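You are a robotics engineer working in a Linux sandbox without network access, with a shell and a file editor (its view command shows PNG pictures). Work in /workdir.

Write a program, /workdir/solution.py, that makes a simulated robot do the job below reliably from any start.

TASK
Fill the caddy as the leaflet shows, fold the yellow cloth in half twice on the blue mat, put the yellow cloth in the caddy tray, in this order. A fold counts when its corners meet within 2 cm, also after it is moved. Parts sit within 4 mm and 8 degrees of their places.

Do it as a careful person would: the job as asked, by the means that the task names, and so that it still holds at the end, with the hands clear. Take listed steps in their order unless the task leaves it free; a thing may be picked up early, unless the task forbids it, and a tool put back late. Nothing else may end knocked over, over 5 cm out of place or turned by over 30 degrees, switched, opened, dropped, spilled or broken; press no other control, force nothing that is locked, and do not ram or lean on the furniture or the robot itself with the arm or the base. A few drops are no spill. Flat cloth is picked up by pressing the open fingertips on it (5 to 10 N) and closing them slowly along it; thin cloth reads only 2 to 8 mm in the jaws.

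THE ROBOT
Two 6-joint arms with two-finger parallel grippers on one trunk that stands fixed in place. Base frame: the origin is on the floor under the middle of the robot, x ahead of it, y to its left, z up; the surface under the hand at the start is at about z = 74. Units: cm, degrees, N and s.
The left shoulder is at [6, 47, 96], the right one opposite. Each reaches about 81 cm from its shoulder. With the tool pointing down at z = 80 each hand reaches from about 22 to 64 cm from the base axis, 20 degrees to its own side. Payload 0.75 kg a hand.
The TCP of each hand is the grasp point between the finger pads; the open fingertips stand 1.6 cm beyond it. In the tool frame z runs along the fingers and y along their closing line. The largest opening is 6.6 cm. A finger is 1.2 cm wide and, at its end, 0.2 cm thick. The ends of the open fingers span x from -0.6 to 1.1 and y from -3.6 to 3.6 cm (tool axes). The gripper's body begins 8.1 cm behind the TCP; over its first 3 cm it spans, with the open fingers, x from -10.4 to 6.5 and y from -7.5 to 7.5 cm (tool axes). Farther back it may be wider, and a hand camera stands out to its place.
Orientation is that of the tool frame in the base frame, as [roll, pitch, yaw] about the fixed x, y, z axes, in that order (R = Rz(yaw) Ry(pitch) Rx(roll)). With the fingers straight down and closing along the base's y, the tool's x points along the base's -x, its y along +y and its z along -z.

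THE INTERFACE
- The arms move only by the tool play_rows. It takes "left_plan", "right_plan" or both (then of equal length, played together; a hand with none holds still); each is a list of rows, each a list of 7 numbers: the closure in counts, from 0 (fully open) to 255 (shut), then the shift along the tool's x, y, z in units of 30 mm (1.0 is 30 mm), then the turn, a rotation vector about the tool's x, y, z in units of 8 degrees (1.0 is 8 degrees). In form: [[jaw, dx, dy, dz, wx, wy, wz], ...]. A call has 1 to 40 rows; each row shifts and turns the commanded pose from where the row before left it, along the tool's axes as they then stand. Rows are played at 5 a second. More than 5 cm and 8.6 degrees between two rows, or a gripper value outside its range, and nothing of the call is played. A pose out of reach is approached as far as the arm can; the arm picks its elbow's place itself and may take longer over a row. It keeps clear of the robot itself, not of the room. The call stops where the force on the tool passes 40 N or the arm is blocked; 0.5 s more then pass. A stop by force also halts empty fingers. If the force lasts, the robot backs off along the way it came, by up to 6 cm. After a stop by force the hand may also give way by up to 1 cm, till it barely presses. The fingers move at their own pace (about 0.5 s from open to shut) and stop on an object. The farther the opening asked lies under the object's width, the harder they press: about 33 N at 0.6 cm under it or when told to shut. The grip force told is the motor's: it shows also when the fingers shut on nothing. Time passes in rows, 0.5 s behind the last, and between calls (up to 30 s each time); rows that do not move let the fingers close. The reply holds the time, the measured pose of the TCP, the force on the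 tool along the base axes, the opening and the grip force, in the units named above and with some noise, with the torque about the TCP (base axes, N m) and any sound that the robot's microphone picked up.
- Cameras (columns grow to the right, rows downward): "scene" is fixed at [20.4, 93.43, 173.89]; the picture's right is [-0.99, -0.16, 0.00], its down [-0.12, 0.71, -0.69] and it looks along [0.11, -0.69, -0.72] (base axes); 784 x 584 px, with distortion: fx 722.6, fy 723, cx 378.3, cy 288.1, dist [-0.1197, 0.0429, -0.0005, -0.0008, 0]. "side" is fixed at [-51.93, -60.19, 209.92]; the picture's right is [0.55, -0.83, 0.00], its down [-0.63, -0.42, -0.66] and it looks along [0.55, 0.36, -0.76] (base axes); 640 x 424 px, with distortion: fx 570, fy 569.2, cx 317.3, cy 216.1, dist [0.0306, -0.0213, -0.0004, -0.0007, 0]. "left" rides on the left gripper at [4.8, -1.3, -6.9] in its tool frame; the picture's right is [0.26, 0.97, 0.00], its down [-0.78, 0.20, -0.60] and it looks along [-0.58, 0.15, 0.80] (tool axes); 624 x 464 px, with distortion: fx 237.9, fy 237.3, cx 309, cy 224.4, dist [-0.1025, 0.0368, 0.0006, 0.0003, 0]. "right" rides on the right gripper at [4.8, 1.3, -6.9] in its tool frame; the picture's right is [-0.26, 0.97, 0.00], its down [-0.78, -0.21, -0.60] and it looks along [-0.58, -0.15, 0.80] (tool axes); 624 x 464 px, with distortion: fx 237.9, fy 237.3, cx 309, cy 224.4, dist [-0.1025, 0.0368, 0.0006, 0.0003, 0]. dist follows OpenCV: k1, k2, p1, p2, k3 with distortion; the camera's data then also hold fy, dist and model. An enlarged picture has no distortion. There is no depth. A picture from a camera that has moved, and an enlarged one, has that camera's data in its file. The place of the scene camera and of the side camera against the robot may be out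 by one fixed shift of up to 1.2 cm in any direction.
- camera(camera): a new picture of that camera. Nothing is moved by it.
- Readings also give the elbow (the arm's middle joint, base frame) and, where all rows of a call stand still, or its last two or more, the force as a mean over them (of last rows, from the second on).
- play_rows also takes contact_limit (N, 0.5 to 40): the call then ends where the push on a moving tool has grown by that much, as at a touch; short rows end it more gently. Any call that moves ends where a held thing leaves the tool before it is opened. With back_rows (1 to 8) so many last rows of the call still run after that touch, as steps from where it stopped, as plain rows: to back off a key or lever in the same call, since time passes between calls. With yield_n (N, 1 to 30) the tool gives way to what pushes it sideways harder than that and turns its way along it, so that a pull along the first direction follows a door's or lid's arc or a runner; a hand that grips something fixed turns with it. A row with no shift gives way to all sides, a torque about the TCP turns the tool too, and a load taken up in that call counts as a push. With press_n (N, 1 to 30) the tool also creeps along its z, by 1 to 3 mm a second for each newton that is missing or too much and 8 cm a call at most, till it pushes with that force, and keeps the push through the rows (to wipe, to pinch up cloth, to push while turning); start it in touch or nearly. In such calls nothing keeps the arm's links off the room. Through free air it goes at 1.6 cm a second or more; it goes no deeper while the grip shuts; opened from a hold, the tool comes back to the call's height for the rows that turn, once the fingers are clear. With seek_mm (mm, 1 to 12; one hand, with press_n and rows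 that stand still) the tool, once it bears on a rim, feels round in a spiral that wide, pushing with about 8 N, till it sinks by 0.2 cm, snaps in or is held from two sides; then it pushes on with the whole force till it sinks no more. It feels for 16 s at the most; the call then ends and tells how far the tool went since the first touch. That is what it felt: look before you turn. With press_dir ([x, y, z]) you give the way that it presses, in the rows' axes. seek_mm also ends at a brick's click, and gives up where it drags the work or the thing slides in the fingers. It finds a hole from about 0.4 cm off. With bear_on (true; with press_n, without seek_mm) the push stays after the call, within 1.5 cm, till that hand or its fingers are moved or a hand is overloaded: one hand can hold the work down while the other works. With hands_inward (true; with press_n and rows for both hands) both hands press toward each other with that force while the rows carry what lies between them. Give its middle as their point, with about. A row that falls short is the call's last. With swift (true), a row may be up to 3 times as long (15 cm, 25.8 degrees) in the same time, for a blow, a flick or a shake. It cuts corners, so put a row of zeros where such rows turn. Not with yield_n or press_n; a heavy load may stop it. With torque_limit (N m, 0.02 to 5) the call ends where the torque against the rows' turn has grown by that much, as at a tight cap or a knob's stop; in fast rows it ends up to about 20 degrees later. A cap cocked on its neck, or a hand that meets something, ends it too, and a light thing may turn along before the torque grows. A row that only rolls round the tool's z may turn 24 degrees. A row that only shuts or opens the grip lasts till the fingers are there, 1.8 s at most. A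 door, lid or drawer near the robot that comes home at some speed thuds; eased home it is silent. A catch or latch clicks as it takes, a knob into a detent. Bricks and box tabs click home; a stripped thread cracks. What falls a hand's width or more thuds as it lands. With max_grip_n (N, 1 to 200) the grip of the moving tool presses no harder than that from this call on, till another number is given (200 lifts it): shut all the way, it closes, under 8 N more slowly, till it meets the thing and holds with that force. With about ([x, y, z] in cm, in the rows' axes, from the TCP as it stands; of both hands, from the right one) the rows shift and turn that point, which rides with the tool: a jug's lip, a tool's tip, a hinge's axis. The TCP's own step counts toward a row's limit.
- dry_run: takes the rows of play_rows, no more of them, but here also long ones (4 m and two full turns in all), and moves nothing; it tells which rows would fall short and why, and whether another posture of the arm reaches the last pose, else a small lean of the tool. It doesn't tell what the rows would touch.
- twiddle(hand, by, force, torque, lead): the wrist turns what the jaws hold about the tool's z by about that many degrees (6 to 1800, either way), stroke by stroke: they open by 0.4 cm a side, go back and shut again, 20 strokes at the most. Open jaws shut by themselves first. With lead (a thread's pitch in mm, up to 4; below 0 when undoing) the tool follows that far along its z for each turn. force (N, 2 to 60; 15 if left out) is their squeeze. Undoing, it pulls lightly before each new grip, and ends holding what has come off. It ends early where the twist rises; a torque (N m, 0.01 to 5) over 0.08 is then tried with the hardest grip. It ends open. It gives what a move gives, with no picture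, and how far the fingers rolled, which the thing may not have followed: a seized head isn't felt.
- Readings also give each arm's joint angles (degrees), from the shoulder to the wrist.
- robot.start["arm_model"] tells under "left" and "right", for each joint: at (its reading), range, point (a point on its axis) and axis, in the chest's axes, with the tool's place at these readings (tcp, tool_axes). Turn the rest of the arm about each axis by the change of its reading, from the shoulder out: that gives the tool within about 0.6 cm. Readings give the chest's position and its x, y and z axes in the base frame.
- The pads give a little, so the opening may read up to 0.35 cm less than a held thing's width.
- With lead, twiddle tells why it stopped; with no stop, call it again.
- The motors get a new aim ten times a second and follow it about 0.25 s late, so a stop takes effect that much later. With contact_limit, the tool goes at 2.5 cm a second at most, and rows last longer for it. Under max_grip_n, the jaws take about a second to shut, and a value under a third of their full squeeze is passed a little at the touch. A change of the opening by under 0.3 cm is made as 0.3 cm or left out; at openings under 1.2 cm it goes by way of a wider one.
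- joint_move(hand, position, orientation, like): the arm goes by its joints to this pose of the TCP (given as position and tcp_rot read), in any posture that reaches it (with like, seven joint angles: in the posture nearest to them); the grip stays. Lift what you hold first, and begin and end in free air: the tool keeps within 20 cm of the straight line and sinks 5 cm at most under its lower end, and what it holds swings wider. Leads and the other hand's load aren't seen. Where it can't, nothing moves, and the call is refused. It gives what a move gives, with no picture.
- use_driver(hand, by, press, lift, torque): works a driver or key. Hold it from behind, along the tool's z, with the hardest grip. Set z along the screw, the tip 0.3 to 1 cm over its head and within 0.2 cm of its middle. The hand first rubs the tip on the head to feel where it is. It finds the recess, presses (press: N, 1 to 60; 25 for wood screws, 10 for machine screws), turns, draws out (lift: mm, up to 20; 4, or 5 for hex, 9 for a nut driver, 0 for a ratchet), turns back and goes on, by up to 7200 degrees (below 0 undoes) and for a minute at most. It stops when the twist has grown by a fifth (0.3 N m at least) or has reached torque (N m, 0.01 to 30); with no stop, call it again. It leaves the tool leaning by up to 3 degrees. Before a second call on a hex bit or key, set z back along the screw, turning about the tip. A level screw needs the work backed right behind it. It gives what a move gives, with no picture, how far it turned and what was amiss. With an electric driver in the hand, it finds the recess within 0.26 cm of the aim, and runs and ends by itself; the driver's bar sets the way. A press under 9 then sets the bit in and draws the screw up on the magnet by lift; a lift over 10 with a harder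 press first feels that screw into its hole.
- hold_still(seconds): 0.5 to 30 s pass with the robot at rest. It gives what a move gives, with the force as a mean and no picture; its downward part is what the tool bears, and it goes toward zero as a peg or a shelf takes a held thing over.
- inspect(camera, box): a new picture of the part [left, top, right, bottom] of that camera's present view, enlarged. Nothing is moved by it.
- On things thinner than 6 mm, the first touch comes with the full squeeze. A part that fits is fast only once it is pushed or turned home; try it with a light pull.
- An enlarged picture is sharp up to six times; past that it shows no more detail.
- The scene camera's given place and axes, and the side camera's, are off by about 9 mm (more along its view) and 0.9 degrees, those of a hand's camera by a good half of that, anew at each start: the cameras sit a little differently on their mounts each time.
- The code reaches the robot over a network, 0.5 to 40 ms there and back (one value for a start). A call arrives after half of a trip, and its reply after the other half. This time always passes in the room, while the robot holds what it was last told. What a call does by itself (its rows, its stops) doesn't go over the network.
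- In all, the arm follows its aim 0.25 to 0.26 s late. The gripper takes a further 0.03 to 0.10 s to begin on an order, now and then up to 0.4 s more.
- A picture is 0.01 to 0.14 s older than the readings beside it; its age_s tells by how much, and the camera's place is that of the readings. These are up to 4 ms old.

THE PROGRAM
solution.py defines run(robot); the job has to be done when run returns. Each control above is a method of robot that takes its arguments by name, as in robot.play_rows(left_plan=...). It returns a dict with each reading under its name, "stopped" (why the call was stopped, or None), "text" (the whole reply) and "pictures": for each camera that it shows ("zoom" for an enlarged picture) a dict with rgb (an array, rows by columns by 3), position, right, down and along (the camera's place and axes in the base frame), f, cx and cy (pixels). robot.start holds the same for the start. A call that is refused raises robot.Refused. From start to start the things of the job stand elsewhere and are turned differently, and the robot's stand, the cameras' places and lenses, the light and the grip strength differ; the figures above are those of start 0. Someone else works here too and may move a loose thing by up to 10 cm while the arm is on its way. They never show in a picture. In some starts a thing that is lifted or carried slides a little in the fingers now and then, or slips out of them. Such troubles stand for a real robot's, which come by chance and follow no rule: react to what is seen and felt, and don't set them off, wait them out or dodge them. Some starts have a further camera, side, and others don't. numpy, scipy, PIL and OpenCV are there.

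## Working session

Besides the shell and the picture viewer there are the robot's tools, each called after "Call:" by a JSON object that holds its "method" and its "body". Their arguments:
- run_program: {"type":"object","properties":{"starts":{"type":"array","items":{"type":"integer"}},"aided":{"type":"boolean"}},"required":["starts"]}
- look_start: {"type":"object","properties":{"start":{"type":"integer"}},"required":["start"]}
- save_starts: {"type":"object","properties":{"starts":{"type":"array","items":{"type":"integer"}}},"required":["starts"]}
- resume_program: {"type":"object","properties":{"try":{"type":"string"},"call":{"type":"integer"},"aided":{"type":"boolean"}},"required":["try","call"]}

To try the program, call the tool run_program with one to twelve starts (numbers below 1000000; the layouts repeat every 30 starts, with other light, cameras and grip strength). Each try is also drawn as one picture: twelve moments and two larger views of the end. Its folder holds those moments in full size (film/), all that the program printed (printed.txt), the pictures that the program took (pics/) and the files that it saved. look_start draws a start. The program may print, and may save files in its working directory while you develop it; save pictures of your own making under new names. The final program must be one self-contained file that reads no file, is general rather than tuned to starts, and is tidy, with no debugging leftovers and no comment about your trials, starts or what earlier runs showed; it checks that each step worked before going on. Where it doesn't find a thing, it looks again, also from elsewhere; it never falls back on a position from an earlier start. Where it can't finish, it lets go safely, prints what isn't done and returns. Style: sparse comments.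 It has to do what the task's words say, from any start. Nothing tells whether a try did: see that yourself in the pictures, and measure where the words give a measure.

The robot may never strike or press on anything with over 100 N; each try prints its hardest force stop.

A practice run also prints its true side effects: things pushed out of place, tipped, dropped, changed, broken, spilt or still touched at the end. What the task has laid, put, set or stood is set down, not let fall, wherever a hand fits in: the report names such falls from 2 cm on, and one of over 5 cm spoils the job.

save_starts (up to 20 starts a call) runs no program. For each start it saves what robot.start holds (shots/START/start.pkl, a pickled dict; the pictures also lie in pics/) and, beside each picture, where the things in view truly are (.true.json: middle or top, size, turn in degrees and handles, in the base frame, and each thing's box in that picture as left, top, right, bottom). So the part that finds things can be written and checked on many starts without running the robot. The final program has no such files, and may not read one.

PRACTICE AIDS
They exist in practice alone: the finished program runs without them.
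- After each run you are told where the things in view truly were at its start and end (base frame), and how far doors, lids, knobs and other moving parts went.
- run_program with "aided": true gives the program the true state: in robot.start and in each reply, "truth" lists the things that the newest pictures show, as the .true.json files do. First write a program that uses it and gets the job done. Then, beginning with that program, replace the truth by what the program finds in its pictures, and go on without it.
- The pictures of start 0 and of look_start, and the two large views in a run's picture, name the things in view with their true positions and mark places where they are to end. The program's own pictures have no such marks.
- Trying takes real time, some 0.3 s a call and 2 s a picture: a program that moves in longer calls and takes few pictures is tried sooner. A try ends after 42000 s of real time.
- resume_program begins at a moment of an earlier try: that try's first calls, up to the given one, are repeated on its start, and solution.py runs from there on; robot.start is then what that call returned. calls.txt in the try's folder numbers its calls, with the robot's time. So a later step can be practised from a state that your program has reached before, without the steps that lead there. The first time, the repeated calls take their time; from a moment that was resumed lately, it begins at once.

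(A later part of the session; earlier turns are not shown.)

View /workdir/view/a.png

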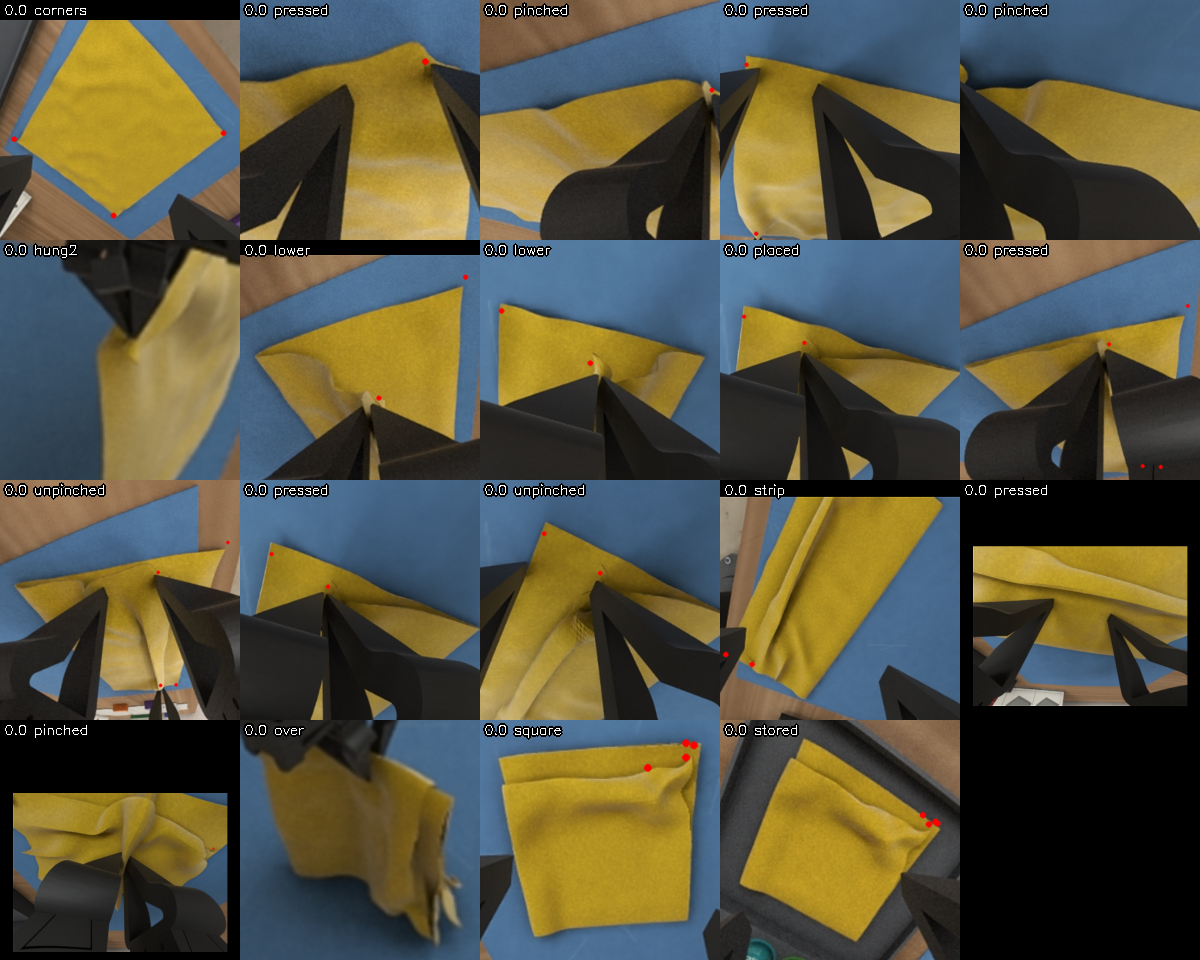

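```bash
cd /workdir && wc -l src/*.py dev/*.py
```

```text
   306 src/p1_core.py
   108 src/p2_view.py
   253 src/p3_survey.py
    58 src/p4_items.py
    63 src/p4b_table.py
   140 src/p5_caddy.py
   186 src/p6_cloth.py
   439 src/p7_fold.py
    20 dev/bench.py
   147 dev/cl.py
    13 dev/cov.py
    22 dev/cy.py
    32 dev/e1.py
    31 dev/e2.py
    26 dev/e3.py
     8 dev/ed.py
    21 dev/fric.py
    38 dev/hook.py
    10 dev/it.py
    53 dev/kin.py
    31 dev/kin2.py
    35 dev/lib0.py
    25 dev/meas1.py
    17 dev/mont.py
    11 dev/ms.py
    40 dev/off.py
    10 dev/pics.py
    10 dev/plans.py
    10 dev/res.py
    11 dev/rs.py
     5 dev/st.py
     7 dev/state.py
     8 dev/t1.py
     7 dev/t2.py
    15 dev/t3.py
    17 dev/t4.py
    13 dev/t5.py
    13 dev/t6.py
     8 dev/t7.py
    16 dev/tg.py
   100 dev/trk.py
    10 dev/truth.py
    15 dev/tt.py
     4 dev/tv.py
    11 dev/vw.py
    13 dev/x1.py
    20 dev/x2.py
    10 dev/x3.py
     9 dev/x4.py
     6 dev/x5.py
    22 dev/x6.py
    19 dev/x7.py
    15 dev/y1.py
     4 dev/y2.py
     9 dev/zs.py
  2550 total
```

```bash
cd /workdir && cat src/p1_core.py src/p2_view.py
```

```text
"""Fill the caddy, fold the yellow cloth twice on the mat and lay it in the caddy's tray.

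Lengths are in cm and angles in degrees. A tool pose is [x, y, z, lean_x, lean_y, spin]:
the fingers point down, are spun about the vertical and then lean toward (lean_x, lean_y).
"""
from collections import namedtuple

import cv2
import numpy as np
from scipy import ndimage
from scipy.spatial import KDTree
from scipy.spatial.transform import Rotation

TABLE = 74.0
MAT_TOP = TABLE + 0.15
MAT_SIZE = np.array([40.0, 37.0])
MAT_COLOUR = np.float32([74, 104, 135])
CADDY_SIZE = np.array([24.0, 26.8])
WALL_TOP = TABLE + 2.2
RIM = TABLE + 3.0
FLOOR = TABLE + 0.4
WELL_ROW = 10.4
STAND_FRONT, STAND_TOP = 17.5, 83.0

# In the leaflet's order. Each is a round body with a cap; well is its place along the caddy's row.
Item = namedtuple("Item", "name colour label width shoulder cap cap_width height well")
ITEMS = (
    Item("air duster", "red", "red", 4.4, 9.6, "red", 1.4, 11.8, -8.6),
    Item("putty pot", "green", "green", 3.8, 5.6, "green", 3.8, 5.6, -3.2),
    Item("screen spray", "teal", "teal", 3.2, 7.8, "white", 1.7, 10.6, 1.6),
    Item("swab tube", "white", "dark", 2.7, 8.1, "white", 2.7, 8.1, 5.9),
    Item("keyboard brush", "orange", "orange", 2.2, 5.4, "dark", 1.8, 7.7, 9.7),
)


class Trouble(Exception):
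    """A step did not work."""


# ---------------------------------------------------------------- geometry

def norm(v):
    return np.linalg.norm(v, axis=-1)


def unit(v):
    return np.asarray(v) / np.maximum(norm(v), 1e-9)[..., None]


def heading(angle):
    return np.stack([np.cos(np.radians(angle)), np.sin(np.radians(angle))], -1)


def bearing(v):
    return np.degrees(np.arctan2(v[..., 1], v[..., 0]))


def left_of(v):
    return np.stack([-v[..., 1], v[..., 0]], -1)


def wrap(angle, period=360):
    return (angle + period / 2) % period - period / 2


def at_height(xy, z):
    xy = np.asarray(xy, float)[..., :2]
    return np.concatenate([xy, np.broadcast_to(np.asarray(z)[..., None], xy[..., :1].shape)], -1)


def placed(place, points):
    """Points of a thing that stands at place = [x, y, yaw], in the base frame."""
    points = np.array(points, float)
    ex = heading(place[2])
    points[..., :2] = place[:2] + points[..., :1] * ex + points[..., 1:2] * left_of(ex)
    return points


def rot(vector):
    return Rotation.from_rotvec(np.radians(vector)).as_matrix()


def frame(position, axes):
    out = np.zeros(np.shape(axes)[:-2] + (4, 4))
    out[..., :3, :3], out[..., :3, 3], out[..., 3, 3] = axes, position, 1
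    return out


def pose(xy, z, spin, lean=(0, 0)):
    return np.array([xy[0], xy[1], z, lean[0], lean[1], spin], float)


def shifted(tool, xy=(0, 0), z=0):
    return tool + [xy[0], xy[1], z, 0, 0, 0]


def pose_frame(tool):
    return frame(tool[:3], rot([tool[4], -tool[3], 0]) @ rot([0, 0, tool[5]]) @ np.diag([-1, 1, -1]))


def frame_pose(matrix):
    along = matrix[:3, 2]
    lean = unit(along[:2]) * np.degrees(np.arctan2(norm(along[:2]), -along[2]))
    spin = bearing(-rot([-lean[1], lean[0], 0]) @ matrix[:3, 0])
    return np.r_[matrix[:3, 3], lean, spin]


def robust_fit(misfit, start, mean, spread, noise, rounds=6):
    """Gauss-Newton with a Gaussian prior and Cauchy weights. Gives the fit and its covariance."""
    x = np.array(start, float)
    prior = 1 / np.asarray(spread, float) ** 2
    for _ in range(rounds):
        r = misfit(x)
        slope = np.stack([(misfit(x + 1e-3 * e) - r) / 1e-3 for e in np.eye(len(x))], 1)
        step = np.zeros(len(x))
        for _ in range(4):
            left = r + slope @ step
            scale = 2 * max(noise, np.median(np.abs(left)))
            weight = 1 / (1 + (left / scale) ** 2) / noise ** 2
            normal = slope.T @ (weight[:, None] * slope) + np.diag(prior)
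            step = -np.linalg.solve(normal, slope.T @ (weight * r) + prior * (x - mean))
        x += step
        if np.abs(slope @ step).max() < 0.1 * noise:
            break
    return x, np.linalg.inv(normal)


# ---------------------------------------------------------------- arms

class Arm:
    """One arm. Its poses are true ones: the readings corrected by the fitted errors."""

    UPPER, CRANK, FORE, HAND = 30.585, 11.227, 30.0, 19.98
    OPEN = 6.6
    FRICTION = np.array([0.15, 1.0, 0.4, 0.2, 0.25, 0.15])
    # joint zeros, shift and tilt of the base, shift and turn of the camera
    ERROR_SPREAD = np.array([1, 1, 1, 3, 3, 3, .5, .5, .15, .3, .3, .6, .6, .6, .4, .4, .4])

    def __init__(self, robot, name):
        self.robot, self.name = robot, name
        self.side = 1 if name == "left" else -1
        self.shoulder = np.array([6.0, 47.0 * self.side, 96.0])
        self.error = np.zeros(len(self.ERROR_SPREAD))
        self.balance = np.ones(3, np.float32)
        self.lead = np.zeros(6)
        self.note(robot.start)
        self.opening = self.OPEN if self.grip < 5 else 0.0

    def note(self, reply):
        def read(key):
            return np.array(reply[f"{self.name}_{key}"], float)
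        self.joints = np.delete(read("joint angles"), 2)
        self.joints[[0, 3, 5]] *= -self.side
        self.reading = frame(read("position"),
                             Rotation.from_euler("xyz", read("tcp_rot"), degrees=True).as_matrix())
        self.gap, self.grip, self.force = read("finger_gap"), read("grasp_force"), read("force")

    def chain(self, joints):
        waist, upper, elbow, twist, pitch, roll = np.moveaxis(np.radians(joints), -1, 0)
        bent, fore = upper + np.radians(self.CRANK), upper + elbow
        out = self.UPPER * np.sin(bent) + self.FORE * np.sin(fore)
        up = self.UPPER * np.cos(bent) + self.FORE * np.cos(fore)
        axes = (Rotation.from_euler("ZY", np.stack([waist, fore], -1))
                * Rotation.from_euler("ZYZ", np.stack([twist, pitch, roll], -1))).as_matrix()
        wrist = self.shoulder + np.stack([out * np.cos(waist), out * np.sin(waist), up], -1)
        return frame(wrist + self.HAND * axes[..., 2], axes)

    def base(self, error):
        tilt = rot([error[9], error[10], 0])
        return frame(self.shoulder + error[6:9] - tilt @ self.shoulder, tilt)

    def corrected(self, joints, reading, error):
        return (self.base(error) @ self.chain(joints + error[:6])
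                @ np.linalg.inv(self.chain(joints)) @ reading)

    def camera(self, joints, reading, error):
        return self.corrected(joints, reading, error) @ frame(error[11:14], rot(error[14:]))

    @property
    def tool(self):
        return self.corrected(self.joints, self.reading, self.error)

    @property
    def pose(self):
        return self.unwound(frame_pose(self.tool))

    def outward(self, point):
        return unit(np.asarray(point)[..., :2] - self.shoulder[:2])

    def unwound(self, tool):
        ahead = bearing(self.outward(tool))
        return np.r_[tool[:5], ahead + wrap(tool[5] - ahead)]

    def stretch(self, tool):
        """How far the wrist is from the shoulder in this pose."""
        target = np.linalg.inv(self.base(self.error)) @ pose_frame(tool)
        return norm(target[:3, 3] - self.HAND * target[:3, 2] - self.shoulder)

    def joints_for(self, tool):
        target = np.linalg.inv(self.base(self.error)) @ pose_frame(tool)
        wrist = target[:3, 3] - self.HAND * target[:3, 2] - self.shoulder
        a, b, c = self.UPPER, self.FORE, min(norm(wrist), self.UPPER + self.FORE - 0.02)
        waist = bearing(wrist)
        upper = np.degrees(np.arctan2(norm(wrist[:2]), wrist[2])
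                           - np.arccos((a * a + c * c - b * b) / (2 * a * c))) - self.CRANK
        elbow = np.degrees(np.arccos((c * c - a * a - b * b) / (2 * a * b))) + self.CRANK
        hand = rot([0, -upper - elbow, 0]) @ rot([0, 0, -waist]) @ target[:3, :3]
        twist = bearing(hand[:, 2])
        hand = rot([0, 0, -twist]) @ hand
        pitch, roll = np.degrees(np.arctan2([hand[0, 2], hand[1, 0]], [hand[2, 2], hand[1, 1]]))
        return np.array([waist, upper, elbow, twist, pitch, roll]) - self.error[:6]

    def reaches(self, tool, stretch=59.0):
        joints = self.joints_for(tool)
        return (22 < self.stretch(tool) < stretch and 12 < joints[4] < 120
                and abs(joints[3]) < 140 and abs(joints[5]) < 165)

    def line(self, *stops, step=4.0, turn=7.0):
        """Evenly spaced poses from the present one through the stops."""
        path = [self.pose]
        for stop in stops:
            way = self.unwound(stop) - path[-1]
            count = int(max(norm(way[:3]) / step, norm(way[3:]) / turn) + 0.999)
            path += list(np.linspace(path[-1], path[-1] + way, count + 1)[1:])
        return path[1:] or path

    def aims(self, path):
        """Joint aims for a path, each running ahead by what the joint's friction holds back."""
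        joints = [self.joints_for(tool) for tool in [self.pose, *path]]
        aims = [joints[0] + self.lead]
        for before, after in zip(joints, joints[1:]):
            self.lead = np.clip(self.lead + 3 * (after - before), -self.FRICTION, self.FRICTION)
            aims.append(after + self.lead)
        return np.array(aims)

    def row(self, step=(0, 0, 0, 0, 0, 0)):
        return [float(np.clip(255 * (1 - self.opening / self.OPEN), 0, 255)), *map(float, step)]

    def play(self, rows, **options):
        reply = self.robot.play_rows(**{f"{self.name}_plan": rows}, **options)
        self.note(reply)
        return reply

    def move(self, *stops, step=4.0, turn=7.0, **options):
        return follow({self: self.line(*stops, step=step, turn=turn)}, **options)

    def turning(self, start, end, count):
        """Poses on which each joint turns evenly, so that the wrist never passes through straight."""
        joints = np.linspace(self.joints_for(start), self.joints_for(end), count + 1)[1:] + self.error[:6]
        return [frame_pose(matrix) for matrix in self.base(self.error) @ self.chain(joints)]

    def swing(self, tool, wait=1):
        count = int(np.abs(self.joints_for(tool) - self.joints_for(self.pose)).max() / 8) + 1
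        return follow({self: self.turning(self.pose, tool, count)}, wait=wait)

    def untangle(self):
        """Go back to the first posture if the wrist has flipped over."""
        if self.joints[4] < 0 or abs(self.joints[3]) > 150:
            home = [list(self.robot.start[f"{self.name}_{key}"]) for key in ("position", "tcp_rot", "joint angles")]
            self.note(self.robot.joint_move(hand=self.name, position=home[0], orientation=home[1], like=home[2]))

    def settle(self, tool, within=0.12, tries=8, point=(0, 0, 0), height=None):
        """Correct until the given point of the tool is where this pose would have it."""
        for _ in range(tries):
            off = ((self.tool - pose_frame(tool)) @ [*point, 1])[:3]
            if norm(off[:2]) < within and abs(off[2]) < (height or 2 * within):
                return True
            self.move(tool, wait=1)
        return False

    def press(self, rows, force, **options):
        down = [float(part) for part in -self.tool[2, :3]]
        return self.play(rows, press_n=force, press_dir=down, **options)

    def jaws(self, opening, rows=1, wait=2, **options):
        plan = []
        for self.opening in np.linspace(self.opening, opening, rows + 1)[1:]:
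            plan.append(self.row())
        return self.play(plan + [self.row()] * wait, **options)


def steps_between(frames):
    local = np.linalg.inv(frames[:-1]) @ frames[1:]
    turns = Rotation.from_matrix(local[:, :3, :3]).as_rotvec(degrees=True)
    return np.c_[local[:, :3, 3] / 3, turns / 8]


def follow(paths, wait=0, **options):
    """Move one or both arms along paths of equal length. Gives why it stopped, or None."""
    aims = {arm: arm.aims(path) for arm, path in paths.items()}
    steps = np.array([steps_between(arm.chain(aim)) for arm, aim in aims.items()])
    sizes = np.maximum(norm(steps[..., :3]) / 1.6, norm(steps[..., 3:])) / (3 if options.get("swift") else 1)
    parts = sizes.max(0).astype(int) + 1
    plans = {}
    for arm, aim in aims.items():
        fine = [aim[:1]] + [np.linspace(a, b, n + 1)[1:] for a, b, n in zip(aim, aim[1:], parts)]
        rows = [arm.row(step) for step in steps_between(arm.chain(np.concatenate(fine)))]
        plans[f"{arm.name}_plan"] = rows + [arm.row()] * wait
    for first in range(0, parts.sum() + wait, 40):
        reply = arm.robot.play_rows(**{k: rows[first:first + 40] for k, rows in plans.items()}, **options)
        for arm in paths:
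            arm.note(reply)
        if reply["stopped"]:
            return reply["stopped"]
    return None


# ---------------------------------------------------------------- pictures

def sample(image, pixels):
    flat = np.asarray(pixels, np.float32).reshape(-1, 2)
    padded = np.resize(flat, (len(flat) // 1024 + 1, 1024, 2))
    values = cv2.remap(np.asarray(image, np.float32), padded, None, cv2.INTER_LINEAR)
    values = values.reshape((-1,) + image.shape[2:])[:len(flat)]
    return values.reshape(np.shape(pixels)[:-1] + image.shape[2:])


def disc(radius):
    y, x = np.mgrid[-int(radius):int(radius) + 1, -int(radius):int(radius) + 1]
    return (np.hypot(x, y) <= radius).astype(np.uint8)


def grid(centre, half, cell):
    ticks = np.arange(-round(half / cell), round(half / cell) + 1) * cell
    return np.stack(np.meshgrid(centre[0] + ticks, centre[1] + ticks), -1)


class View:
    """A picture from a hand's camera."""

    def __init__(self, arm, picture):
        self.arm, self.joints = arm, arm.joints
        axes = Rotation.from_matrix(np.transpose([picture[k] for k in ("right", "down", "along")]))
        self.reading = frame(picture["position"], axes.as_matrix())
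        self.mount = np.linalg.inv(arm.reading) @ self.reading
        self.focal = np.array([picture["f"], picture.get("fy", picture["f"])])
        self.centre = np.array([picture["cx"], picture["cy"]])
        self.dist = np.array(picture.get("dist", np.zeros(5)), float)
        self.raw = cv2.GaussianBlur(np.asarray(picture["rgb"], np.float32), (0, 0), 0.7)
        self.size = np.array(self.raw.shape[1::-1])
        self.masks = {}

    @property
    def rgb(self):
        return self.raw * self.arm.balance

    @property
    def frame(self):
        return self.arm.camera(self.joints, self.reading, self.arm.error)

    def project(self, points, camera=None):
        camera = self.frame if camera is None else camera
        local = (points - camera[:3, 3]) @ camera[:3, :3]
        x, y = np.moveaxis(np.clip(local[..., :2] / np.maximum(local[..., 2:], 0.01), -4, 4), -1, 0)
        k1, k2, p1, p2 = self.dist[:4]
        r = x * x + y * y
        gain = 1 + k1 * r + k2 * r * r + 2 * (p1 * y + p2 * x)
        return np.stack([x * gain + p2 * r, y * gain + p1 * r], -1) * self.focal + self.centre

    def rays(self, pixels):
        """Undistorted directions in the camera's axes, with z = 1."""
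        seen = (np.asarray(pixels, float) - self.centre) / self.focal
        rays = at_height(seen, 1.0)
        for _ in range(12):
            rays[..., :2] += 0.8 * (seen - (self.project(rays, np.eye(4)) - self.centre) / self.focal)
        return rays

    def on_level(self, pixels, z):
        camera = self.frame
        rays = self.rays(pixels) @ camera[:3, :3].T
        return (camera[:3, 3] + rays * (z - camera[2, 3]) / rays[..., 2:])[..., :2]

    def shows(self, pixels, margin=2):
        return ((pixels >= margin) & (pixels <= self.size - 1 - margin)).all(-1)

    def mask(self, colour):
        key = colour, *self.arm.balance
        if key not in self.masks:
            self.masks[key] = self.classify(colour)
        return self.masks[key]

    def classify(self, colour):
        r, g, b = np.moveaxis(np.log(self.rgb + 8), -1, 0)
        red, blue, light = r - g, b - g, self.rgb.max(-1)
        grey = (np.abs(red - 0.08) < 0.25) & (np.abs(blue + 0.03) < 0.27)
        return {
            "blue": lambda: (blue - red > 0.4) & (red < -0.15) & (blue > 0.12),
            "wood": lambda: (red + 0.45 * blue > 0.08) & (red < 0.6) & (blue < -0.1),
            "straw": lambda: (red + 0.42 * blue < 0.06) & (np.abs(red - 0.25) < 0.25) & (blue < -0.24),
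            "yellow": lambda: self.mask("straw") & ((light > 150) | (blue < -0.6)),
            "red": lambda: (red > 0.6) & (blue > -0.35),
            "green": lambda: (red < -0.12) & (blue < -0.3),
            "teal": lambda: (red < -0.35) & (np.abs(blue) < 0.25),
            "orange": lambda: (red > 0.42) & (blue < -0.48),
            "white": lambda: grey & (light > 150),
            "dark": lambda: grey & (light < 125),
        }[colour]()

    def tint(self, colour):
        return self.rgb @ np.float32({
            "red": (1, -0.5, -0.5), "green": (-0.6, 1.3, -0.7), "teal": (-1, 0.5, 0.5),
            "white": (0.2, 0.2, 0.2), "orange": (0.8, 0, -0.8)}[colour])


def look(arm):
    return View(arm, arm.robot.camera(camera=arm.name)["pictures"][arm.name])


def facing(point, distance, spin, lean=(0, 0)):
    """The pose from which the hand's camera sees the point clear of the fingers."""
    tool = pose(point, point[2], spin, lean)
    tool[:3] -= pose_frame(tool)[:3, :3] @ [4.8 - 0.2 * distance, 0, distance - 6.9]
    return tool
```

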